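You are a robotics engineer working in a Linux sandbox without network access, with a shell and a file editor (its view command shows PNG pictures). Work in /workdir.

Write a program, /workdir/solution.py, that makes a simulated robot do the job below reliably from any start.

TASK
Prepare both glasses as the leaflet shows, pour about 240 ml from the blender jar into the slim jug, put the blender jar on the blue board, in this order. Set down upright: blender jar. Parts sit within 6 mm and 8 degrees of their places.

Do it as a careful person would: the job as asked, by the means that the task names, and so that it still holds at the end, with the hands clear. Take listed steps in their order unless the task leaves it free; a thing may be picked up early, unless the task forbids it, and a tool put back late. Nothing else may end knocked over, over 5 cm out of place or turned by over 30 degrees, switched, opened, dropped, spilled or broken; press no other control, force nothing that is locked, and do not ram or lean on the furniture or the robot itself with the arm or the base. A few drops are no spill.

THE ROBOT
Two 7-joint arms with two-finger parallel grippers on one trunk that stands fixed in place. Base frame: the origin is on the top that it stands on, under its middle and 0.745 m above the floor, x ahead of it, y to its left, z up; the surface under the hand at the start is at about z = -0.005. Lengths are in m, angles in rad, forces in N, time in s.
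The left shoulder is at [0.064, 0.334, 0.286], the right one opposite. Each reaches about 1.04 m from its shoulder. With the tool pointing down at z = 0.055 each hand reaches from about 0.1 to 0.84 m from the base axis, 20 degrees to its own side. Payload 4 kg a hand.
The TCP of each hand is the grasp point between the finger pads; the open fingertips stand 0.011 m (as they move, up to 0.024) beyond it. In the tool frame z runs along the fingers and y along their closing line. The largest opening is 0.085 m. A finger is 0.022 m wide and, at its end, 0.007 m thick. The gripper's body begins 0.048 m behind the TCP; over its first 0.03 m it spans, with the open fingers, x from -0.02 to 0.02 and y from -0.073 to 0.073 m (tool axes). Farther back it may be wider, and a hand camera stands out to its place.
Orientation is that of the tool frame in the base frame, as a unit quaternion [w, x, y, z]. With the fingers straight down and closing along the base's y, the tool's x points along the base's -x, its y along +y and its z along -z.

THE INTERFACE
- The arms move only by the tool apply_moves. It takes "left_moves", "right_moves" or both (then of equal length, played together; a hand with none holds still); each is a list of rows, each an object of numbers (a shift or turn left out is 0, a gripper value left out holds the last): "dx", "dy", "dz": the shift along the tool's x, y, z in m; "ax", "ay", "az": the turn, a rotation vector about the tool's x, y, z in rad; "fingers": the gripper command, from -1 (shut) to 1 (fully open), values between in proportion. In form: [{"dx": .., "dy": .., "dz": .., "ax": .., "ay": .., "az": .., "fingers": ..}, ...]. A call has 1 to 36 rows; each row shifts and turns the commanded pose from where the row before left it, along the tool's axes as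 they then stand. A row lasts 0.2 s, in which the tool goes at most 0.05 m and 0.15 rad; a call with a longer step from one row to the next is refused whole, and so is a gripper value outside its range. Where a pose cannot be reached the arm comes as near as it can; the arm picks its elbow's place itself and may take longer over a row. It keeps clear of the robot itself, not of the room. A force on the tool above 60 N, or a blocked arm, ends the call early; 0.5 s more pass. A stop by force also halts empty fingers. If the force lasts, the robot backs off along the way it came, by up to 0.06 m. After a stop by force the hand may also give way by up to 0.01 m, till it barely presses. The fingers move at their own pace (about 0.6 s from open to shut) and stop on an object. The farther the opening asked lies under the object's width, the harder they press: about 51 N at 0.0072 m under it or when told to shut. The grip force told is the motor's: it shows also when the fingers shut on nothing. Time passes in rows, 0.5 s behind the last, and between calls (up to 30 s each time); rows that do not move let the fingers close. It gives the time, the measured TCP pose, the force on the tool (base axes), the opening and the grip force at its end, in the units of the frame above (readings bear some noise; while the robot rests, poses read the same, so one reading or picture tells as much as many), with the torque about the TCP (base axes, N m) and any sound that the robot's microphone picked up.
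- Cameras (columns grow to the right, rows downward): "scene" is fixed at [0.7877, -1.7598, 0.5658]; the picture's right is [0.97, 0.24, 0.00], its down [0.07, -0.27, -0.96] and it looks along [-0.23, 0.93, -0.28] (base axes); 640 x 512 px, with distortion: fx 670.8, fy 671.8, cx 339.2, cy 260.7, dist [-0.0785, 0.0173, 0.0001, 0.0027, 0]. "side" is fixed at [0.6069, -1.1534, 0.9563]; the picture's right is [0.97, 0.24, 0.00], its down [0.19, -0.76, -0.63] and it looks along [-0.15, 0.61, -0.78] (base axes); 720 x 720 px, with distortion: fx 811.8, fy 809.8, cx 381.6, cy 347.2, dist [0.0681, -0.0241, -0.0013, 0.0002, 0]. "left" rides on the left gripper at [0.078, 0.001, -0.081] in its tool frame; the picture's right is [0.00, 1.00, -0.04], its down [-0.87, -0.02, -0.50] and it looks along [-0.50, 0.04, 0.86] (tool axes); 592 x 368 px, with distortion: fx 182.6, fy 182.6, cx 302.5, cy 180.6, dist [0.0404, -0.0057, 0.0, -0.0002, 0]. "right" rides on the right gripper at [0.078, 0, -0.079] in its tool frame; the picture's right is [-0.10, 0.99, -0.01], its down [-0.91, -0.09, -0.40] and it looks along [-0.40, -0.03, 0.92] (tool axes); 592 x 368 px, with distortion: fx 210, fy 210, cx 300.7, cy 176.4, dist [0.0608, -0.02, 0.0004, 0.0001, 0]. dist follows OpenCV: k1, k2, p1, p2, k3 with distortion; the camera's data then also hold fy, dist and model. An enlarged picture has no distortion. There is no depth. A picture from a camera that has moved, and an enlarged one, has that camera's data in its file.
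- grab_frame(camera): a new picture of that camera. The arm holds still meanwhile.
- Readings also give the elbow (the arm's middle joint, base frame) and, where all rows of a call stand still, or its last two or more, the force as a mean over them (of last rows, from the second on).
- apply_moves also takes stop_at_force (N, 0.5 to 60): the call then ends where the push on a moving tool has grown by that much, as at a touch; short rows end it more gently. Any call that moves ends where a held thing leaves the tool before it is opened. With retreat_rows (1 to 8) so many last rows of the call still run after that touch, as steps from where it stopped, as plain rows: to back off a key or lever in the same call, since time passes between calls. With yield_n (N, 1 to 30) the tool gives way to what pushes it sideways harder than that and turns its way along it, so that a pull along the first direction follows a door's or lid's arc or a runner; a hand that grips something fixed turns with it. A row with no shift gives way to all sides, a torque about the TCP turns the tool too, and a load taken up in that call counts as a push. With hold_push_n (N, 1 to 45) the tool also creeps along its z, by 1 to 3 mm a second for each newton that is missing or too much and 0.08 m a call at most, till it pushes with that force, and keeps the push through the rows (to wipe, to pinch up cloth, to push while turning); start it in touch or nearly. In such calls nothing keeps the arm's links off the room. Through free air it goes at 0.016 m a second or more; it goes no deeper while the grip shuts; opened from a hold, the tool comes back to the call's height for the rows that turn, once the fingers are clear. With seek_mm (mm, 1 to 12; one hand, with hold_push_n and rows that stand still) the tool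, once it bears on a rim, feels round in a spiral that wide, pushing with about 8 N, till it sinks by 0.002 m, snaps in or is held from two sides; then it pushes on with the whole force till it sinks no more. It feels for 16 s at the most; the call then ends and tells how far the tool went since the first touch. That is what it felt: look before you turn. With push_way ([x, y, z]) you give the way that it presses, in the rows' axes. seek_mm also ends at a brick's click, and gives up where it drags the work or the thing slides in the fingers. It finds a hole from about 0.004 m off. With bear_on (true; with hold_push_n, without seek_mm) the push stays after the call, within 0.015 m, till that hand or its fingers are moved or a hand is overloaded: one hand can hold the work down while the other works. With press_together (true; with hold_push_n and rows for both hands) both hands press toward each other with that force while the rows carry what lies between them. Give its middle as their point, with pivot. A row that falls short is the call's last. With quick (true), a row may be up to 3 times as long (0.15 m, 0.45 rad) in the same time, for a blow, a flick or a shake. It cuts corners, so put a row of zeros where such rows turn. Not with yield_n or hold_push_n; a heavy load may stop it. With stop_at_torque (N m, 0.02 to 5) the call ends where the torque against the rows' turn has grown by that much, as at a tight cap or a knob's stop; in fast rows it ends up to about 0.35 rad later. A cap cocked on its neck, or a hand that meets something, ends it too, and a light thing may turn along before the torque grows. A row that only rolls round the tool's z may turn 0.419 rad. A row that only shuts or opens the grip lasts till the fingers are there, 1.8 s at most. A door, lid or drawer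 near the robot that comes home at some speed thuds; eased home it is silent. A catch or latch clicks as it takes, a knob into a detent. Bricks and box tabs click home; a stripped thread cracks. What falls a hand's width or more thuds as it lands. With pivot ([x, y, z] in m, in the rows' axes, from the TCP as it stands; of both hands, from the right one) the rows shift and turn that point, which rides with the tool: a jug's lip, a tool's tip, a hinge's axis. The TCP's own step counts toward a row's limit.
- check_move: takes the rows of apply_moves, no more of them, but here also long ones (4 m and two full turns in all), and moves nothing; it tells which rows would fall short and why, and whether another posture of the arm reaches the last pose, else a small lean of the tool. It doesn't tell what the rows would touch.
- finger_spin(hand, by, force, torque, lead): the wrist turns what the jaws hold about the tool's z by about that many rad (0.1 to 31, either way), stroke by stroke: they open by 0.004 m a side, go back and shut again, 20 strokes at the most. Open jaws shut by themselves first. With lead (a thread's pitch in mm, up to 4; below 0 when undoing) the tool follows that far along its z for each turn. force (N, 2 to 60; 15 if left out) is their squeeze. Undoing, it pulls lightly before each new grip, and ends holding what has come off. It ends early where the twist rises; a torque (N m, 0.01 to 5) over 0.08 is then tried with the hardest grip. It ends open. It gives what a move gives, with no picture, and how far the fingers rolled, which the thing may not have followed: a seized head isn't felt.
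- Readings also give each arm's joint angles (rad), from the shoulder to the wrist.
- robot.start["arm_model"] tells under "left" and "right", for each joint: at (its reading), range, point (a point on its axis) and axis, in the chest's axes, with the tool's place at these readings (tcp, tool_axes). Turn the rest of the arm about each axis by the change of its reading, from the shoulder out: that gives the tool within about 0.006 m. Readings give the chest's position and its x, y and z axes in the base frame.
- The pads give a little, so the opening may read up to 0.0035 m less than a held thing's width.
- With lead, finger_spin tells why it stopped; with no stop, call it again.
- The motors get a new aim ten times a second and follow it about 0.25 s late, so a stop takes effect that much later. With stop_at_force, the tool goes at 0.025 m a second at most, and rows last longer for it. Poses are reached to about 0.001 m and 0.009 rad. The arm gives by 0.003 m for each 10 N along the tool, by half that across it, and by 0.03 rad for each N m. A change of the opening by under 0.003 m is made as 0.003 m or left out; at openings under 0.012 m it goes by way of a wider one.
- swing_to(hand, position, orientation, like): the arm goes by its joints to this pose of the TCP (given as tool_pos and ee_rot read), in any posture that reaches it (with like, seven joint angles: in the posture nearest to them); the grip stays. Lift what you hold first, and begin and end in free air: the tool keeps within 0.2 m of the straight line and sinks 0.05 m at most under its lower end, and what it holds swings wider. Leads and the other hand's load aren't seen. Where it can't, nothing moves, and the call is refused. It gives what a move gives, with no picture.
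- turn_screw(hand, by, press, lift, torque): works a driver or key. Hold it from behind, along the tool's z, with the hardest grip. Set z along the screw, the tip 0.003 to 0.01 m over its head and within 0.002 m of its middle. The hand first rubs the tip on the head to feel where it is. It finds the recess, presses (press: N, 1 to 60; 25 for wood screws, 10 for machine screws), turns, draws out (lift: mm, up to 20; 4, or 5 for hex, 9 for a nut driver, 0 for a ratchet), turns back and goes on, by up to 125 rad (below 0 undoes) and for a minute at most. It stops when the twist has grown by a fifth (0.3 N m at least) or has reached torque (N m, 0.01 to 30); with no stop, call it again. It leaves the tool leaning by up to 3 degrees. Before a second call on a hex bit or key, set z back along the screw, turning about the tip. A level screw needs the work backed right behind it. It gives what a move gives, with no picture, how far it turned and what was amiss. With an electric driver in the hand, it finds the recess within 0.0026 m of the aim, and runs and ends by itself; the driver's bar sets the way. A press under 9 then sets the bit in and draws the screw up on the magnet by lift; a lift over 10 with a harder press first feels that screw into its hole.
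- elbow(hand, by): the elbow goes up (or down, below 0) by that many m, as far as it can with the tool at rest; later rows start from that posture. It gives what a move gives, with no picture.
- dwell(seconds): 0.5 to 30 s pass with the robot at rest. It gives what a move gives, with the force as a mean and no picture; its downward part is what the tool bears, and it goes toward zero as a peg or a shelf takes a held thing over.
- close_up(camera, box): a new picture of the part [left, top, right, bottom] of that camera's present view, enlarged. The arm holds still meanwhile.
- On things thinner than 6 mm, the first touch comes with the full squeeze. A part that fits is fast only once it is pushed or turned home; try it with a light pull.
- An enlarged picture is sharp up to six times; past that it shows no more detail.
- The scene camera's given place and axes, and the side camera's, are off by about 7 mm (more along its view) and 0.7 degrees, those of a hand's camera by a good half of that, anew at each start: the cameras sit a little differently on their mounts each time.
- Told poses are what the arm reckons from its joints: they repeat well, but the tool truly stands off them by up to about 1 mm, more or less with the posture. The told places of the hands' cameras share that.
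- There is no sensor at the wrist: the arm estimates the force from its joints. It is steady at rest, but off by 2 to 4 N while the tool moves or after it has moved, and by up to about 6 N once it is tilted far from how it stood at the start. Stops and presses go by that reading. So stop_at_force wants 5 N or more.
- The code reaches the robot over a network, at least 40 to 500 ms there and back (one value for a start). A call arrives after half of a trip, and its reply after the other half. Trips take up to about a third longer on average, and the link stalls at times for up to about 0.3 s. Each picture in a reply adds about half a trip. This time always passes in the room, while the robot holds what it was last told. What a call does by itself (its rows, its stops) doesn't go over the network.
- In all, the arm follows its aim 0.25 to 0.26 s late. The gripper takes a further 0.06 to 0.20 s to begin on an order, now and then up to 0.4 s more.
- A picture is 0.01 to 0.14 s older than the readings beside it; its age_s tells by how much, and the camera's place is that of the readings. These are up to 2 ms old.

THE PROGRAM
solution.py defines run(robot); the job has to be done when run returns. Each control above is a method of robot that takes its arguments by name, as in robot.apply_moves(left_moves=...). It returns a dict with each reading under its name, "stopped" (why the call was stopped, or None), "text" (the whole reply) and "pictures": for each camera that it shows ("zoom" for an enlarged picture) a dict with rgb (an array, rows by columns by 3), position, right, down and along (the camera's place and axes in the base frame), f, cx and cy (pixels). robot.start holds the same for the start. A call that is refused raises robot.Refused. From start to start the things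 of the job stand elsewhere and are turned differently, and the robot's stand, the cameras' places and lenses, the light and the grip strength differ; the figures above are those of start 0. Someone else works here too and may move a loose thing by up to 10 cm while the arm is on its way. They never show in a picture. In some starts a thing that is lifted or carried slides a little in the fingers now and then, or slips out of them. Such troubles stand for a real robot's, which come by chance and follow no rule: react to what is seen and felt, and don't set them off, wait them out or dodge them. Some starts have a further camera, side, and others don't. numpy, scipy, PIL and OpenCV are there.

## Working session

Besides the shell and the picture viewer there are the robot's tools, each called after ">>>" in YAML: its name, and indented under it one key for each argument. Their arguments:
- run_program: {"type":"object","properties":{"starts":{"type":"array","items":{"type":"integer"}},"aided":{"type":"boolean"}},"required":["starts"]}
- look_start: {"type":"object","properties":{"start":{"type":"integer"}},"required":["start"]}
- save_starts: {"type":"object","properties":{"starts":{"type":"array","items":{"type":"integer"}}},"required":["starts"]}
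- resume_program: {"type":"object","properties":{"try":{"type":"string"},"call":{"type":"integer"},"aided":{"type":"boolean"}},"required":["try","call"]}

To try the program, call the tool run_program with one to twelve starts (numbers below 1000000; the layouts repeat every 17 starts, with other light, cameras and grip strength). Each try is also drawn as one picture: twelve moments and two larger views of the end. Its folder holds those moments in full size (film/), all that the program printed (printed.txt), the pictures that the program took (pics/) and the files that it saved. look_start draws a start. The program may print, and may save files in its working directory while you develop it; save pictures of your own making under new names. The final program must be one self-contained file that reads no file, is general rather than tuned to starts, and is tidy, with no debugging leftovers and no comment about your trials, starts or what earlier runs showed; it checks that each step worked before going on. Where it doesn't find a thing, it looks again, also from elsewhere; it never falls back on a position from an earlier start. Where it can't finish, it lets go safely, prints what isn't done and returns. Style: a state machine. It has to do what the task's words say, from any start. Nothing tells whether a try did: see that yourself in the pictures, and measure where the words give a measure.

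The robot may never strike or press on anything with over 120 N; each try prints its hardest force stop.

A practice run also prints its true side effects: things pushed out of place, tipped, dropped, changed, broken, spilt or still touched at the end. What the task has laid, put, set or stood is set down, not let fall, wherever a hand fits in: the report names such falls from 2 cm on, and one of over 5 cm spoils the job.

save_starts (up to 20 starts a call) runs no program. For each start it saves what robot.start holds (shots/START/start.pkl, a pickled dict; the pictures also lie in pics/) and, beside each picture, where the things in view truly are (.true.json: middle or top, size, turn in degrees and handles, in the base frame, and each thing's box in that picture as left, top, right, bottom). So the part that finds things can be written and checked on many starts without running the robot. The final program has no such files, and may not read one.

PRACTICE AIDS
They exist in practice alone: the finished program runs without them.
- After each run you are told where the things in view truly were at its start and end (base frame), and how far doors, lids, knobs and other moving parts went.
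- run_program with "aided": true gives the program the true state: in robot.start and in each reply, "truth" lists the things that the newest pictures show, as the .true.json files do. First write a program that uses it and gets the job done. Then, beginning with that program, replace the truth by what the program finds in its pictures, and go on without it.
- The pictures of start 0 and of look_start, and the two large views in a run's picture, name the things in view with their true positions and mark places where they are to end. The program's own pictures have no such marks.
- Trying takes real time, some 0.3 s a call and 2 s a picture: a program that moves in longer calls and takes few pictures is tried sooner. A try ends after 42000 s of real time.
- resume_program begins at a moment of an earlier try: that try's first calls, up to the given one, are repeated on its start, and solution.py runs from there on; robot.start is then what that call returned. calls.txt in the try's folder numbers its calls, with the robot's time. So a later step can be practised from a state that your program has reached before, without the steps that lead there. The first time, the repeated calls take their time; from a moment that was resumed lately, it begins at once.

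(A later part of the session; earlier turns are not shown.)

```bash
cd /workdir && ls && cat build.sh && wc -l src/*.py && cat src/b_arm.py
```

```text
__pycache__
base.py
brief.sh
build.sh
dv.py
e_pour.py
ed.py
ends.py
faces.py
g1.py
lab.py
leaf0.py
mkresume.py
mont.py
old
pick.py
pics
runs
score.py
shots
solution.py
src
src_backup_024
start0
strip.py
t1.py
t10.py
t11.py
t12.py
t13.py
t14.py
t15.py
t16.py
t17.py
t18.py
t19.py
t2.py
t20.py
t21.py
t22.py
t23.py
t24.py
t25.py
t26.py
t27.py
t28.py
t29.py
t3.py
t30.py
t31.py
t32.py
t33.py
t34.py
t35.py
t36.py
t37.py
t38.py
t39.py
t4.py
t40.py
t41.py
t42.py
t43.py
t44.py
t45.py
t46.py
t47.py
t5.py
t6.py
t7.py
t8.py
t9.py
tab.py
tab.txt
tab2.py
tmp
#!/bin/sh
# build.sh [dev files...]
cd /workdir; cat src/[a-w]_*.py "$@" > solution.py; python -m py_compile solution.py
   113 src/a_geom.py
   186 src/b_arm.py
   161 src/c_view.py
    87 src/d_shapes.py
   104 src/e_find.py
    97 src/f_juice.py
   146 src/g_plan.py
   159 src/h_bench.py
   417 src/i_job.py
     4 src/j_run.py
    94 src/x_collect.py
    38 src/x_ice.py
    83 src/x_spy.py
    14 src/y_again.py
     6 src/y_dry.py
    15 src/y_edge.py
    22 src/y_hold.py
     8 src/y_jar.py
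    10 src/y_lime.py
    15 src/y_peek.py
     8 src/y_pour.py
    12 src/y_pour2.py
     8 src/y_resume.py
     4 src/y_rock.py
    20 src/y_same.py
    15 src/y_short.py
  1846 total
# ---------------------------------------------------------------- the arm

WIDEST = 0.085


def fingertip(width):
    """How far the fingertips stand beyond the TCP at this opening."""
    return np.sqrt(0.0575 ** 2 - (width / 2 - 0.0057) ** 2) - 0.033


def hand_balls(width):
    """Balls (x, y, z, radius) in the tool frame that cover the fingers, gripper, camera and wrist."""
    end, half = fingertip(width), width / 2
    balls = [(0, 0, -0.1, 0.04), (0, 0, -0.13, 0.042), (0.085, 0, -0.092, 0.022), (0.055, 0, -0.11, 0.015),
             (-0.045, 0, -0.105, 0.025), (0.055, 0.025, -0.155, 0.028), (0.055, -0.025, -0.155, 0.028)]
    balls += [(0, 0, -z, 0.05) for z in (0.17, 0.22, 0.27, 0.31)]
    for side in (-1, 1):
        balls += [(x, side * (half + 0.0065), end - z, 0.0065) for x in (-0.005, 0.005) for z in (0.005, 0.017, 0.03)]
        balls += [(0, side * (half + 0.016), end - 0.052, 0.018), (0, side * (half / 2 + 0.038), -0.052, 0.018),
                  (0, side * 0.056, -0.078, 0.019)]
    return np.array(balls)


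def tool_pose(reply, hand):
    w, x, y, z = reply[f"{hand}_ee_rot"]
    return Pose(np.array(reply[f"{hand}_tool_pos"]), Rotation.from_quat([x, y, z, w]).as_matrix())


def rows_along(poses):
    steps = [chain(inverse(before), after) for before, after in zip(poses, poses[1:])]
    return [dict(zip(("dx", "dy", "dz", "ax", "ay", "az"), map(float, [*p, *turn_vector(R)]))) for p, R in steps]


class Arm:
    """The right arm: absolute poses on top of the robot's relative rows."""

    def __init__(self, robot):
        self.robot = robot
        model = robot.start["arm_model"]["right"]
        joints = np.array(model["point"])
        self.shoulder = np.array([*joints[0, :2], joints[1, 2]]) + robot.start["chest position"]
        self.upper = np.linalg.norm(joints[3] - joints[1])
        self.fore = np.linalg.norm(joints[5] - joints[3])
        self.hand = np.linalg.norm(model["tcp"] - joints[5])
        self.read(robot.start)
        self.aim = self.pose

    def read(self, reply):
        self.pose, self.left_hand = tool_pose(reply, "right"), tool_pose(reply, "left")
        self.width = reply["right_gripper_width"]
        self.squeeze = reply["right_grip_force"]
        self.force = np.array(reply["right_ft_force"])
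        self.elbow = np.array(reply["right_elbow"])
        self.joints = reply["right_joint angles"]

    def wrist(self, pose):
        return pose.p - self.hand * pose.R[:, 2] - self.shoulder

    def posture(self, poses):
        """The elbow's bend and the wrist's twist, nod and roll for these poses, with the elbow up."""
        def dot(a, b):
            return np.clip(np.sum(a * b, 1), -1, 1)

        wrist, R = np.array([self.wrist(pose) for pose in poses]), np.array([pose.R for pose in poses])
        span = np.linalg.norm(wrist, axis=1, keepdims=True)
        bend = np.arccos(np.clip((span ** 2 - self.upper ** 2 - self.fore ** 2) / (2 * self.upper * self.fore), -1, 1))
        hinge = unit(np.cross(UP, wrist))
        dip = np.arctan2(self.upper * np.sin(bend), self.fore + self.upper * np.cos(bend))
        forearm = (np.cos(dip) * wrist + np.sin(dip) * np.cross(hinge, wrist)) / span
        knuckle = unit(np.cross(forearm, R[:, :, 2]))
        roll = np.arctan2(dot(knuckle, R[:, :, 0]), -dot(knuckle, R[:, :, 1]))
        return bend, np.arccos(dot(hinge, knuckle)), np.arccos(dot(forearm, R[:, :, 2])), roll

    def roll(self, pose):
        return float(self.posture([pose])[-1][0])

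    def ease(self, poses):
        """How far (in rad, roughly) the joints stay from their ends; below 0: out of reach."""
        bend, twist, nod, roll = self.posture(poses)
        out = min(np.hypot(*self.wrist(pose)[:2]) for pose in poses)
        return min(map(np.min, (bend - 0.3, 2.45 - bend, nod - 0.25, 1.96 - nod, 1.6 - twist, 2.85 - np.abs(roll),
                                5 * (out - 0.17))))

    def home_heading(self, p):
        """The heading at this place that has the last joint in the middle of its range."""
        return bearing(p - self.shoulder) + np.pi

    def way(self, start, goal, step=0.04, swing=0.14):
        """Poses from start to goal, turning the way round that the last joint allows."""
        ends = []
        for pose in (start, goal):
            lean, heading = lean_and_heading(pose.R)
            wound = bearing(self.wrist(pose)) + np.pi + self.roll(pose)
            ends.append((lean, wound + wrap(heading - wound)))
        (lean0, heading0), (lean1, heading1) = ends
        if abs(wrap(heading1 - heading0)) < 0.3 and apart(start.p, goal.p) < 0.08:
            heading1 = heading0 + wrap(heading1 - heading0)
        angle = abs(heading1 - heading0) + np.linalg.norm(lean1 - lean0)
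        count = int(np.ceil(max(np.linalg.norm(goal.p - start.p) / step, angle / swing, 1)))
        return [Pose(start.p + t * (goal.p - start.p),
                     turn(lean0 + t * (lean1 - lean0)) @ yawed(heading0 + t * (heading1 - heading0)) @ FINGERS_DOWN)
                for t in np.arange(1, count + 1) / count]

    def follow(self, poses, width=None, rest=0, **options):
        """One row for each pose. Returns why the robot stopped early, or None."""
        poses = list(poses) + [poses[-1]] * rest
        for first in range(0, len(poses), 36):
            part = [self.aim] + poses[first:first + 36]
            rows = rows_along(part)
            if width is not None:
                rows[0]["fingers"] = float(np.clip(2 * width / WIDEST - 1, -1, 1))
            reply = self.robot.apply_moves(right_moves=rows, **options)
            self.read(reply)
            self.aim = part[-1]
            if reply["stopped"]:
                on_line = "row's line" in reply["stopped"]
                self.aim = self.nearest_on(part) if on_line else self.pose
                return reply["stopped"]
            miss = chain(inverse(self.aim), self.pose)
            if np.linalg.norm(miss.p) > 0.012 or np.linalg.norm(turn_vector(miss.R)) > 0.08:
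                self.aim = self.pose
                with suppress(self.robot.Refused):
                    self.swing(self.pose, like=self.joints)
                return "the arm fell short"
        return None

    def settle(self):
        """Stops blur where the commanded pose is. At rest in free air it lies near the measured one."""
        miss = chain(inverse(self.aim), self.pose)
        self.aim = chain(self.aim, Pose(miss.p / 2, turn(turn_vector(miss.R) / 2)))

    def nearest_on(self, poses):
        """The pose on this path that is nearest to the measured one."""
        found = []
        for a, b in zip(poses, poses[1:]):
            line = b.p - a.p
            t = np.clip((self.pose.p - a.p) @ line / max(line @ line, 1e-12), 0, 1)
            found.append(Pose(a.p + t * line, a.R @ turn(t * turn_vector(a.R.T @ b.R))))
        return min(found, key=lambda pose: np.linalg.norm(pose.p - self.pose.p))

    def move(self, *goals, width=None, rest=0, step=0.04, swing=0.14):
        """Go through free air by way of these poses."""
        poses = [self.aim]
        for goal in goals:
            poses += self.way(poses[-1], goal, step, swing)
        stopped = self.follow(poses[1:], width, rest)
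        if stopped:
            raise Trouble(stopped)

    def feel(self, goal, force, step=0.005):
        """Creep toward the goal till something pushes back. Returns how far short of it that was."""
        stopped = self.follow(self.way(self.aim, goal, step), stop_at_force=force)
        if stopped and "as much as was asked" not in stopped:
            raise Trouble(stopped)
        return np.linalg.norm(goal.p - self.aim.p)

    def jaws(self, width):
        self.follow([self.aim], width)
        return self.width

    def draw_in_left(self):
        """Draw the idle left hand in toward its shoulder."""
        start, shoulder = self.left_hand, self.shoulder * (1, -1, 1)
        way = (apart(shoulder, start.p) - 0.3) * toward(bearing(shoulder - start.p))
        reply = self.robot.apply_moves(left_moves=rows_along([shifted(start, t * way) for t in np.linspace(0, 1, 13)]))
        self.read(reply)
        if reply["stopped"]:
            raise Trouble(reply["stopped"])

    def raise_elbow(self):
        """Long turns let the elbow wander sideways; put it back on top."""
        if abs((self.elbow - self.shoulder) @ unit(np.cross(UP, self.wrist(self.pose)))) > 0.08:
            self.swing(self.aim)
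            self.follow([self.aim], rest=2)

    def swing(self, pose, like=None):
        """Go by the joints to this pose: with the elbow up, or in the posture nearest to these joint angles."""
        x, y, z, w = map(float, Rotation.from_matrix(pose.R).as_quat())
        if like is None:
            like = bearing(self.wrist(pose)), 0.3, 0.0, 1.5, 0.0, 1.3, self.roll(pose)
        reply = self.robot.swing_to(hand="right", position=pose.p.tolist(), orientation=[w, x, y, z],
                                    like=[float(angle) for angle in like])
        self.read(reply)
        self.aim = self.pose if reply["stopped"] else pose
```

```bash
cd /workdir && cat src/x_spy.py && cat ends.py
```

```text
import pickle as _pickle, time as _time
np.set_printoptions(suppress=True,precision=4,linewidth=200)
class Spy:
    """dev wrapper: logs truth with each picture and reports unexplained moves"""
    def __init__(s,robot):
        s.r=robot; s.start=robot.start; s.Refused=robot.Refused; s.log=[]; s.miss=[]; s.tag=''; s.T=[]; s.t=0; s.p=np.zeros(3); s.n=0; s.last=robot.start; s.job=None; s.note(robot.start)
    def note(s,r):
        if 'time' in r: s.t=r['time']; s.p=np.array(r.get('right_tool_pos',s.p)); s.last=r if 'right_tool_pos' in r else s.last
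        new=[t for t in r.get('truth',[]) if 'size' in t]
        for name in set(t['name'] for t in new):
            A=[t for t in s.T if t['name']==name]; B=[t for t in new if t['name']==name]
            pairs=sorted((np.linalg.norm(np.subtract(a['centre'],b['centre'])),i,j) for i,a in enumerate(A) for j,b in enumerate(B))
            ua=set();ub=set()
            for d,i,j in pairs:
                if i in ua or j in ub or (d>0.01 and ('sweet' in name or len(A)<len(B))): continue
                ua.add(i);ub.add(j)
                if d>0.008 and np.linalg.norm(s.p-B[j]['centre'])>0.11: print('!!MOVED',s.n,s.t,name,A[i]['centre'],A[i]['yaw'],'->',B[j]['centre'],B[j]['yaw'],B[j]['tilt'],'hand',s.p)
                A[i].update(B[j])
            s.T+=[dict(b) for j,b in enumerate(B) if j not in ub]
    def __getattr__(s,name):
        def call(**kw):
            r=getattr(s.r,name)(**kw); s.n+=1; s.note(r)
            if r['stopped'] and 'as much as was asked' not in r['stopped']: print('!!STOP',s.n,s.t,r['stopped'][:110])
            for l in r['text'].split('\n'):
                if 'sound' in l or 'heard' in l or 'thud' in l: print('!!SOUND',s.n,s.t,l)
            if r['pictures']: s.log.append(dict(tag=s.tag,n=s.n,kw=kw,truth=[dict(t) for t in s.T],pos=s.last['right_tool_pos'],rot=s.last['right_ee_rot'],width=s.last['right_gripper_width'],joints=s.last['right_joint angles'],mount=tuple(s.job.eye.mount),guess=getattr(s.job,'_guess',None),hold=s.job.load and tuple(s.job.load.hold)))
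            return r
        return call
    def pose(s,kind,p):
        nm={'stand':'teak','glass':'juice glass','ice dish':'dish','fallen lime wheel':'lime'}.get(kind.name,kind.name)
        t=min([t for t in s.T if nm in t['name']],key=lambda t:np.linalg.norm(t['centre']-p),default=None)
        if t is None: return None
        a=rad(t['yaw']); c=np.array(t['centre'])-{'blender jar':0.0205,'slim jug':0.0195}.get(t['name'],0)*toward(a)
        return Pose(c-(0 if kind.rest else t['size'][2]/2)*UP,yawed(a)),t['tilt']
    def err(s,kind,pose):
        q=s.pose(kind,pose.p)
        if q is None: return ''
        return 'true%s y%.0f t%s'%(((q[0].p-pose.p)@pose.R*1000).round(1),np.degrees(wrap(bearing((pose.R.T@q[0].R)[:,0]),kind.period or 1e-6)),q[1])
    def dump(s): np.save('miss.npy',s.miss); _pickle.dump(s.log,open('log.pkl','wb'))

def _hook(owner,name,before=None,after=None):
    get=(lambda:owner[name]) if isinstance(owner,dict) else (lambda:getattr(owner,name)); f=get()
    def g(*a,**k):
        if before: before(*a,**k)
        r=f(*a,**k)
        if after: after(r,*a,**k)
        return r
    g.__name__=name
    owner.__setitem__(name,g) if isinstance(owner,dict) else setattr(owner,name,g)
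def _hn(h): return 'b%.0f s%.0f f%d'%(np.degrees(np.arccos(-h.R[2,2]))*np.sign(-h.R[0,2]),np.degrees(wrap(bearing(h.R[:,1])-np.pi/2,np.pi)),h.R[1,1]<0)
MOST_TROUBLES=4
def run(robot):
    spy=Spy(robot); globals().get('prepare',id)(spy); job=spy.job=Job(spy); P=lambda *a:print('  ',spy.n,*a)
    for nm in ('survey','touch','fetch','shift_fallen','scoop','place','rock','gauge','take_jar','turn_jar','lift_jar','aim_jar','pour','park','recover','give_up','withdraw'):
        if hasattr(Job,nm): _hook(Job,nm,lambda j,nm=nm:(setattr(spy,'tag',nm),print(nm.upper(),spy.n,'t%.0f'%spy.t,j.steps[0][0].name+str(j.steps[0][1]) if j.steps else '')))
    _hook(Job,'inspect',lambda j:setattr(spy,'tag','inspect'))
    _hook(Eye,'picture_of',lambda e,kind,pose,*a,**k:setattr(job,'_guess',(kind.name,*pose)),lambda *a,**k:setattr(job,'_guess',None))
    _hook(globals(),'fit',after=lambda r,kind,view,guess,reach:P('fit',kind.name,'%.2f'%r.score,((r.pose.p-guess.p)@guess.R*1000).round(1)[:2],'%.0f'%np.degrees(wrap(bearing((guess.R.T@r.pose.R)[:,0]),kind.period or 1e-6)),spy.err(kind,r.pose)))
    _hook(globals(),'track',after=lambda r,sh,view,guess,reach:P('track',(k:=STAND if sh is STAND_EDGE else ICE).name,'%.2f'%r.score,((r.pose.p-guess.p)@guess.R*1000).round(1)[:2],'%.1f'%np.degrees(bearing((guess.R.T@r.pose.R)[:,0])),spy.err(k,r.pose)))
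    _hook(globals(),'juice_level',after=lambda r,b,*a:P('level',np.array(r),'%.0f ml'%millilitres(b,r[0])))
    _hook(globals(),'jar_in_hand',after=lambda r,v,g,l:P('inhand %.2f sag %.1f'%(r.score,np.degrees(np.arcsin(r.pose.R[2,0]))),((r.pose.p-g.p)@g.R*1000).round(1),[(t['tilt'],((t['centre']-r.pose.p-r.pose.R@[0.0205,0,0.057])@g.R*1000).round(1)) for t in spy.T if 'blender' in t['name']]))
    _hook(globals(),'scan',after=lambda r,sh,v,g,*a:sh(UP) is JUG_MOUTH and P('mouth %.2f'%r[0].score,((r[0].pose.p-g.p)*1000).round(1)))
    _hook(globals(),'pour_tilts',after=lambda r,*a:P('tilts',np.round(a),np.degrees(r).round(1)))
    _hook(Space,'pour',after=lambda r,s,j:P('side %.0f'%np.degrees(wrap(r.side-bearing(s.board.R[:,0]))),np.degrees(r[2:5]).round(),r[5:],'strain %.2f'%s.holding_jar([pouring(r,t) for t in rad([0,4,8,12,16,20,30,45,60,78])],j.p)))
    _hook(Bench,'raise_board',after=lambda r,b,by:P('z0 %.4f by %.4f'%(b.board.p[2],by),[t['foot_top_z'][1] for t in spy.T if 'board' in t['name']]))
    _hook(Bench,'survey',after=lambda r,b:P('survey',*['%s:%.0f'%(k.name,1000*apart(spy.pose(k,p.p)[0].p,p.p)) for k,p in b.things() if spy.pose(k,p.p)]))
    def held(tag):
        def f(r,j,*a,**k):
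            if j.load: P(tag,_hn(j.load.hold),'w',j.arm.width,j.arm.squeeze,'F',j.arm.force,spy.err(j.load.kind,chain(j.arm.pose,inverse(j.load.hold))),'j3 %.1f'%spy.last['right_joint angles'][2])
        return f
    for nm in ('grasp','carry','lower','slot_in','pour'): _hook(Job,nm,after=held(nm))
    _hook(Arm,'feel',after=lambda r,a,*x,**k:r>0.0005 and P('short %.1f'%(r*1000)))
    _hook(Arm,'settle',lambda a:spy.miss.append([spy.n,*(a.pose.p-a.aim.p)*1000,*np.degrees(turn_vector(a.pose.R@a.aim.R.T))]))
    _hook(Space,'transfer',after=lambda r,*a:P('strain %.2f'%r.strain))
    if 'tweak' in globals(): tweak(spy,job)
    try: job.run()
    finally:
        if spy.T and job.bench and job.bench.stand:
            st=spy.pose(STAND,job.bench.stand.p)[0]
            for k in (SAUCER,GLASS,ICE,LIME): print('END',k.name,*[spy.err(k,chain(st,on_stand(k,i))) for i in (0,1)])
        print('END',[(t['name'][-3:],t['tilt'],t['centre'][2]) for t in spy.T if t['name'] in ('blender jar','slim jug')])
        print('FIN',spy.n,spy.t,_time.process_time()); spy.dump(); print(' '*3000)
"""judge pasted 'truly, at the end' lines from stdin"""
import sys,re,numpy as np
for l in sys.stdin:
    if 'middle' not in l: continue
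    T=[(n.strip(),np.array(eval(p)),float(a)) for n,p,a in re.findall(r'([a-z ]+) middle (\[[^\]]*\]), turned (\S+) deg',l)]
    g=lambda n:[t for t in T if n in t[0]]
    _,s,a=g('teak')[0]; z=lambda p:complex(*(p-s)[:2])*np.exp(-1j*np.radians(a)); o=[]
    for n,r,per,h in (('saucer',0,0,13),('juice glass',0,0,47.5),('ice cube',0,360,27),('lime',0.035,180,82)):
        for _,p,y in sorted(g(n),key=lambda t:z(t[1]).real):
            k=z(p).real>0; ang=(150,30)[k] if r else 0
            d=z(p)-(-0.062,0.062)[k]-r*np.exp(1j*np.radians(ang))
            o.append('%s %.1f'%(n[-5:] if r==0 else n,np.hypot(abs(d)*1000,(p-s)[2]*1000-h))+('/%d'%abs((y-a-ang+per/2)%per-per/2) if per else ''))
    print(l[:8],*o,'jar %.3f jug %.3f'%(g('blender')[0][1][2]-s[2],g('slim')[0][1][2]-s[2]))
```

```bash
cd /workdir && cat src/a_geom.py src/c_view.py src/d_shapes.py
```

```text
"""Prepare two glasses as the leaflet shows, pour 240 ml into the slim jug, park the blender jar.

The right arm does the job and finds everything with its own camera. The work is a state
machine (class Job): each state does one step, checks it and names the state that follows.
Lengths are in m and angles in rad; heights of things are taken from the board's top.
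"""
from collections import Counter, namedtuple
from contextlib import suppress
from copy import copy
from itertools import combinations, product

import cv2
import numpy as np
from scipy.ndimage import map_coordinates
from scipy.optimize import least_squares
from scipy.spatial.transform import Rotation

rad = np.radians
UP = np.array([0.0, 0.0, 1.0])
FINGERS_DOWN = np.diag([-1.0, 1.0, -1.0])
Pose = namedtuple("Pose", "p R")
Match = namedtuple("Match", "pose score")
STILL = Pose(np.zeros(3), np.eye(3))


class Trouble(Exception):
    """A step did not go as it should."""


# ---------------------------------------------------------------- geometry

def wrap(angle, period=2 * np.pi):
    return (angle + period / 2) % period - period / 2


def unit(v):
    return v / np.linalg.norm(v, axis=-1, keepdims=True)


def toward(angle):
    """The level unit vector(s) with this bearing."""
    return np.stack([np.cos(angle), np.sin(angle), np.zeros_like(angle, float)], axis=-1)


def bearing(v):
    return np.arctan2(v[..., 1], v[..., 0])


def apart(a, b):
    """The distance seen from above."""
    return np.linalg.norm((a - b)[..., :2], axis=-1)


def at_height(p, z):
    return np.array([p[0], p[1], z])


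def turn(vector):
    return Rotation.from_rotvec(vector).as_matrix()


def turn_vector(R):
    return Rotation.from_matrix(R).as_rotvec()


def yawed(angle):
    c, s = np.cos(angle), np.sin(angle)
    return np.array([[c, -s, 0], [s, c, 0], [0, 0, 1]])


def pitched(angle):
    return turn([0, angle, 0])


def shifted(pose, by):
    return Pose(pose.p + by, pose.R)


def backed(pose, by):
    """The pose drawn back along the fingers."""
    return shifted(pose, -by * pose.R[:, 2])


def chain(a, b):
    return Pose(a.p + a.R @ b.p, a.R @ b.R)


def inverse(a):
    return Pose(-a.R.T @ a.p, a.R.T)


def spun(pose, angle):
    """The pose turned about the vertical through it."""
    return Pose(pose.p, yawed(angle) @ pose.R)


def levelled(pose):
    return Pose(pose.p, yawed(bearing(pose.R[:, 0])))


def placed_at(pose, rows):
    """Rows that begin with x, y, z in the pose's frame, brought into the outer frame."""
    rows = np.asarray(rows, float)
    return np.column_stack([pose.p + rows[:, :3] @ pose.R.T, rows[:, 3:]])


def lean_and_heading(R):
    """Split a tool orientation into a lean (a level rotation vector) and a turn about the vertical."""
    axis = np.cross(-UP, R[:, 2])
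    lean = axis * np.arctan2(np.linalg.norm(axis), -R[2, 2]) / max(np.linalg.norm(axis), 1e-9)
    return lean, bearing(-(turn(-lean) @ R)[:, 0])



# ---------------------------------------------------------------- pictures

class View:
    """One picture with its camera. `hidden` are balls (x, y, z, radius) in the camera's frame that block it."""

    def __init__(self, picture, mount=STILL, hidden=()):
        self.rgb = np.ascontiguousarray(picture["rgb"], np.uint8)
        axes = np.column_stack([picture[axis] for axis in ("right", "down", "along")])
        self.told = Pose(np.array(picture["position"], float), axes)
        self.pose = chain(self.told, mount)
        self.focal = np.array([picture["f"], picture.get("fy", picture["f"])], float)
        self.centre = np.array([picture["cx"], picture["cy"]], float)
        self.dist = np.array(picture.get("dist", np.zeros(5)), float)
        rows, columns = self.rgb.shape[:2]
        rays = self.rays(np.dstack(np.meshgrid(np.arange(2, columns, 4), np.arange(2, rows, 4))))
        clear = np.ones(rays.shape[:2], np.float32)
        for ball in hidden:
            distance = np.linalg.norm(ball[:3])
            clear[rays @ ball[:3] > np.sqrt(distance ** 2 - ball[3] ** 2)] = 0
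        self.clear = cv2.resize(clear, (columns, rows))

    def rays(self, pixels):
        """Unit sight lines in the camera's frame."""
        flat = (np.reshape(pixels, (-1, 1, 2)) - self.centre) / self.focal
        flat = cv2.undistortPoints(flat, np.eye(3), self.dist)[:, 0]
        return unit(np.column_stack([flat, np.ones(len(flat))])).reshape(*np.shape(pixels)[:-1], 3)

    def project(self, points):
        local = (points - self.pose.p) @ self.pose.R
        depth = np.maximum(local[..., 2], np.hypot(local[..., 0], local[..., 1]) / 2)
        x, y = local[..., 0] / depth, local[..., 1] / depth
        k1, k2, p1, p2 = self.dist[:4]
        r2 = x * x + y * y
        gain = 1 + r2 * (k1 + k2 * r2) + 2 * (p1 * y + p2 * x) + 9 * (r2 > 3)
        return np.stack([x * gain + p2 * r2, y * gain + p1 * r2], axis=-1) * self.focal + self.centre

    def sample(self, points, blur=0.0):
        """The colours at a grid of points, and whether each is in sight."""
        at = self.project(points).astype(np.float32)
        rgb = self.rgb.astype(np.float32)
        if blur > 0.5:
            rgb = cv2.GaussianBlur(rgb, (0, 0), blur)
        return (cv2.remap(rgb, at, None, cv2.INTER_LINEAR, borderMode=cv2.BORDER_REPLICATE),
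                cv2.remap(self.clear, at, None, cv2.INTER_LINEAR))

    def showing(self, tone):
        """The same view in greys, which `tone` makes of its red, green and blue."""
        view = copy(self)
        view.rgb = np.dstack([tone(*cv2.split(cv2.GaussianBlur(self.rgb.astype(np.float32), (0, 0), 0.7)))] * 3)
        return view


def lime_green(r, g, b):
    return 255 * np.clip(((g - b) / (g + 12) - 0.3) / 0.2, 0, 1) * np.clip((g / (r + 1) - 0.85) / 0.15, 0, 1)


def warmth(r, _, b):
    """Sets brown off against blue, in light and shade alike."""
    return 150 + 25 * np.log((r + 8) / (b + 8))


def grid(frame, half, step):
    """Points on the frame's xy plane, to `half` either side of its origin; columns run along x."""
    along = np.arange(-round(half / step), round(half / step) + 1) * step
    return frame.p + along[None, :, None] * frame.R[:, 0] + along[:, None, None] * frame.R[:, 1]


def camera_mount(views, board):
    """How the hand camera truly sits against its told place: the fit that makes sight lines to the same spots meet."""
    sift = cv2.SIFT_create(contrastThreshold=0.015, enable_precise_upscale=True)
    step = 0.0015
    plane = grid(board, 0.6, step)
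    spots = []
    for view in views:
        rgb, clear = view.sample(plane)
        keys, looks = sift.detectAndCompute(rgb.astype(np.uint8), cv2.erode(np.uint8(clear > 0.99), np.ones((9, 9))))
        if len(keys) > 10:
            places = plane[0, 0] + cv2.KeyPoint_convert(keys) * step @ board.R.T[:2]
            spots.append((view, unit((places - view.pose.p) @ view.pose.R), looks))
    pairs = []
    for (a, rays_a, looks_a), (b, rays_b, looks_b) in combinations(spots, 2):
        same = [m for m, rival in cv2.BFMatcher().knnMatch(looks_a, looks_b, k=2) if m.distance < 0.8 * rival.distance]
        pairs.append((a.told, b.told, rays_a[[m.queryIdx for m in same]], rays_b[[m.trainIdx for m in same]]))

    def mount(x):
        return Pose(x[:3] * 0.003, turn(x[3:] * 0.006))

    def misses(x):
        found = []
        for a, b, rays_a, rays_b in pairs:
            a, b = chain(a, mount(x)), chain(b, mount(x))
            normal_a, normal_b = np.cross(a.p - b.p, rays_a @ a.R.T), np.cross(a.p - b.p, rays_b @ b.R.T)
            found.append(np.sum(normal_a * (rays_b @ b.R.T), 1) / np.sqrt(np.sum(normal_a ** 2 + normal_b ** 2, 1)))
        return np.concatenate(found) / 0.0015

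    x = np.zeros(6)
    for limit in (20, 3):
        good = np.abs(misses(x)) < limit
        x = least_squares(lambda x: np.r_[misses(x)[good], x / 2], x, loss="cauchy").x
    if good.sum() < 40:
        raise Trouble("too little is seen to check the hand camera's mount")
    return mount(x)


def edges(views, frame, half, step):
    """The edges that the views agree on, if they lie in the frame's xy plane.

    Each cell holds a vector at twice the angle of the edge's normal, whatever the contrast or its sign.
    """
    points = grid(frame, half, step)
    total, sight = np.zeros((*points.shape[:2], 2), np.float32), np.zeros(points.shape[:2], np.float32)
    for view in views:
        rgb, clear = view.sample(points, 0.5 * step * view.focal[0] / np.linalg.norm(frame.p - view.pose.p))
        shade = cv2.GaussianBlur(np.log(rgb + 20), (0, 0), 0.6)
        gx, gy = cv2.Scharr(shade, -1, 1, 0) / 32, cv2.Scharr(shade, -1, 0, 1) / 32
        around = cv2.GaussianBlur((gx * gx + gy * gy).mean(2), (0, 0), 2.0)
        clear = cv2.erode(clear, np.ones((5, 5)))
        total += np.dstack([(gx * gx - gy * gy).mean(2), 2 * (gx * gy).mean(2)]) * (clear / (around + 1e-4))[..., None]
        sight += clear
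    return total / np.maximum(sight, max(1, len(views) / 3))[..., None]


def stencil(lines, cells, step):
    """Polylines (complex x + iy) drawn the way `edges` would show them."""
    drawn = np.zeros((2 * cells + 1, 2 * cells + 1), complex)
    for line in lines:
        run = np.r_[0, np.cumsum(np.abs(np.diff(line)))]
        points = np.interp(np.arange(0, run[-1], step / 3), run, line) / step
        spots = np.round(points[1:] + cells * (1 + 1j))
        np.add.at(drawn, (spots.imag.astype(int), spots.real.astype(int)), -np.exp(2j * np.angle(np.diff(points))))
    return np.dstack([drawn.real, drawn.imag]).astype(np.float32)


def scan(shape, views, guess, reach, step, turns=(0.0,), count=1):
    """The poses near the guess, shifted and turned in its xy plane, where the shape's outlines fit best.

    A shape maps the eye's place (in the thing's frame) to its outlines: {height: polylines}.
    """
    eye = (np.mean([view.pose.p for view in views], 0) - guess.p) @ guess.R
    cells = int(max(np.abs(line).max() for lines in shape(eye).values() for line in lines) / step * 1.15) + 2
    span = round(reach / step)
    fields = {z: edges(views, shifted(guess, z * guess.R[:, 2]), (cells + span) * step, step) for z in shape(eye)}
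    scores = []
    for angle in turns:
        drawn = {z: stencil([line * np.exp(1j * angle) for line in lines], cells, step)
                 for z, lines in shape(eye @ yawed(angle)).items()}
        score = sum(cv2.matchTemplate(fields[z], drawn[z], cv2.TM_CCORR) for z in drawn)
        length = sum(np.linalg.norm(lines, axis=2).sum() for lines in drawn.values())
        scores.append(cv2.GaussianBlur(score, (0, 0), 0.6) / length)
    scores, places = np.array(scores), grid(guess, span * step, step)
    found = []
    for _ in range(count):
        best, row, column = np.unravel_index(scores.argmax(), scores.shape)
        away, askew = np.linalg.norm(places - places[row, column], axis=2), wrap(np.array(turns) - turns[best])
        crest = np.maximum(scores[:, away < 4 * step] - 0.85 * scores.max(), 1e-12) * (np.abs(askew) < 0.3)[:, None]
        place = np.average(places[away < 4 * step], 0, crest.sum(0))
        angle = turns[best] + np.average(askew, 0, crest.sum(1))
        found.append(Match(Pose(place, guess.R @ yawed(angle)), scores.max()))
        scores[:, away < 0.03] = 0
    return found


# ---------------------------------------------------------------- the things

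ROUND = np.exp(1j * np.linspace(0, 2 * np.pi, 73))
BOARD_HALF, BOARD_TOP, BOARD_THICKNESS = (0.35, 0.185), 0.007, 0.012
SEATS, SEAT_TOP, SAUCER_FLOOR, GLASS_HEIGHT = (-0.062, 0.062), 0.012, 0.004, 0.079
JAR_RADIUS, JAR_HEIGHT, JUG_RADIUS, JUG_HEIGHT = 0.045, 0.113, 0.034, 0.136
ICE_RIDGES = [np.array(ridge) / 1000 for ridge in (
    (-3.6 + 14.2j, -2.1 + 10.6j, 1.9 + 8.7j, 6.6 + 8.7j), (2.8 + 1.9j, 7.5 + 0.9j, 11.9 - 1.7j, 14.7 - 4.9j),
    (1.9 - 1.3j, 0.6 - 6j, -0.4 - 9.8j, -0.6 - 13.2j), (-10.8 + 7.9j, -4.7 + 7.4j, -1.3 + 5.3j, 2.3j),
    (5.8 - 7j, 6.6 - 9.8j, 9.4 - 11.5j))]
ICE_SKIN = np.array([way / np.linalg.norm(way, 7) * (0.0179, 0.0165, 0.0148)
                     for way in product(np.linspace(-1, 1, 9), repeat=3) if max(map(abs, way)) == 1])


def oblong(x, y):
    return np.array([x + 1j * y, -x + 1j * y, -x - 1j * y, x - 1j * y, x + 1j * y])


def bar(inner, outer, half):
    """A handle's top bar from above: two sides and a round end."""
    return np.r_[inner - 1j * half, outer - half - 1j * half * ROUND[:37:4], inner + 1j * half]


def fixed(outlines):
    return lambda eye: outlines


def ice_cube(eye):
    """A rounded cube's outline as the eye sees it, and the ridges on its top that tell which way round it lies."""
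    shadow = (ICE_SKIN + (ICE_SKIN - eye) * ICE_SKIN[:, 2:] / (eye[2] - ICE_SKIN[:, 2:]))[:, :2]
    hull = cv2.convexHull(np.float32(shadow * 1000))[:, 0] @ [0.001, 0.001j]
    return {0.0: [np.r_[hull, hull[0]]], 0.014: ICE_RIDGES}


# count: how many there are; period: the turn after which it looks the same (0: round); rest: the height of its
# origin where it waits; sure: the score that proves it; posts: upright cylinders (x, y, top, radius, height) round it.
Kind = namedtuple("Kind", "name count period rest sure posts shape")
STAND = Kind("stand", 1, np.pi, 0.0, 0.65, tuple((x, 0, SEAT_TOP, 0.07, SEAT_TOP) for x in SEATS),
             fixed({0.0115: [oblong(0.122, 0.062)] + [0.041 * ROUND + x for x in SEATS]}))
STAND_EDGE = fixed({0.009: [oblong(0.125, 0.0625)]})
SAUCER = Kind("saucer", 2, 0, 0.0, 0.6, ((0, 0, 0.018, 0.05, 0.018),),
              fixed({0.016: [0.05 * ROUND, 0.0463 * ROUND], 0.004: [0.0393 * ROUND]}))
GLASS = Kind("glass", 2, 0, 0.0, 0.75, ((0, 0, GLASS_HEIGHT, 0.037, GLASS_HEIGHT),),
             fixed({0.078: [0.0358 * ROUND, 0.0346 * ROUND], 0.003: [0.035 * ROUND]}))
DISH = Kind("ice dish", 1, np.pi, 0.0, 0.9, tuple((x, 0, 0.012, 0.042, 0.012) for x in (-0.029, 0.029)),
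            fixed({0.011: [0.0695 * ROUND.real + 0.0425j * ROUND.imag]}))
ICE = Kind("ice cube", 2, 2 * np.pi, 0.019, 0.58, ((0, 0, 0.015, 0.02, 0.03),), ice_cube)
LIME = Kind("lime wheel", 2, np.pi, 0.0355, 0.8, tuple((x, 0, 0.022, 0.008, 0.044) for x in (-0.014, 0, 0.014)),
            fixed({0.0: [oblong(0.022, 0.0032)]}))
CUP = Kind("lime cup", 1, 0, 0.0, None, ((0, 0, 0.04, 0.036, 0.04),), None)
RIND = [0.022 * ROUND, 0.0208 * ROUND]
# A lime wheel that has fallen on its face, with its cut toward -y.
FALLEN = Kind("fallen lime wheel", 0, 2 * np.pi, 0.003, 0.8, ((0, 0, 0.003, 0.022, 0.006),),
              fixed({0.003: [*RIND, oblong(0.002, 0.01) - 0.006j]}))
JAR_HANDLE, JUG_HANDLE = {0.104: [bar(0.046, 0.08, 0.0063)]}, {0.118: [bar(0.036, 0.071, 0.006)]}
JUG_MOUTH = {0.135: [0.0335 * ROUND], 0.123: [0.031 * ROUND], 0.108: [0.0315 * ROUND]}
JAR = Kind("blender jar", 1, 2 * np.pi, 0.0, 0.75,
           ((0, 0, JAR_HEIGHT, JAR_RADIUS, 0.05), (0, 0, 0.063, 0.039, 0.063), (0.066, 0, 0.11, 0.015, 0.075)),
           fixed({JAR_HEIGHT: [JAR_RADIUS * ROUND], **JAR_HANDLE}))
JUG = Kind("slim jug", 1, 2 * np.pi, 0.0, 0.55, ((0, 0, JUG_HEIGHT, 0.036, JUG_HEIGHT), (0.058, 0, 0.125, 0.015, 0.09)),
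           fixed({**JUG_MOUTH, **JUG_HANDLE}))
HANDLES = {JAR: fixed(JAR_HANDLE), JUG: fixed(JUG_HANDLE)}


def on_stand(kind, side):
    """Where the leaflet puts this part, in the stand's frame (y away from the reader)."""
    foot = np.array([SEATS[side], 0, SEAT_TOP + SAUCER_FLOOR])
    if kind is LIME:
        angle = rad((150, 30)[side])
        return Pose(foot + 0.035 * toward(angle) + (GLASS_HEIGHT - 0.0045) * UP, yawed(angle))
    return Pose(foot + {SAUCER: -SAUCER_FLOOR, GLASS: 0.0, ICE: 0.019}[kind] * UP, np.eye(3))


def skin(kind):
    """Points (x, y, z, 0) round the tops and feet of the thing's posts."""
    return np.array([(x + radius * spot.real, y + radius * spot.imag, z, 0)
                     for x, y, top, radius, height in kind.posts for z in (top, top - height) for spot in ROUND[:-1:4]])


def look_alike_turns(kind):
    return np.arange(0, 2 * np.pi - 0.01, kind.period or rad(15))


def telling_turns(kind, step):
    return np.arange(0, max(kind.period - 0.01, 0.01), step)
```

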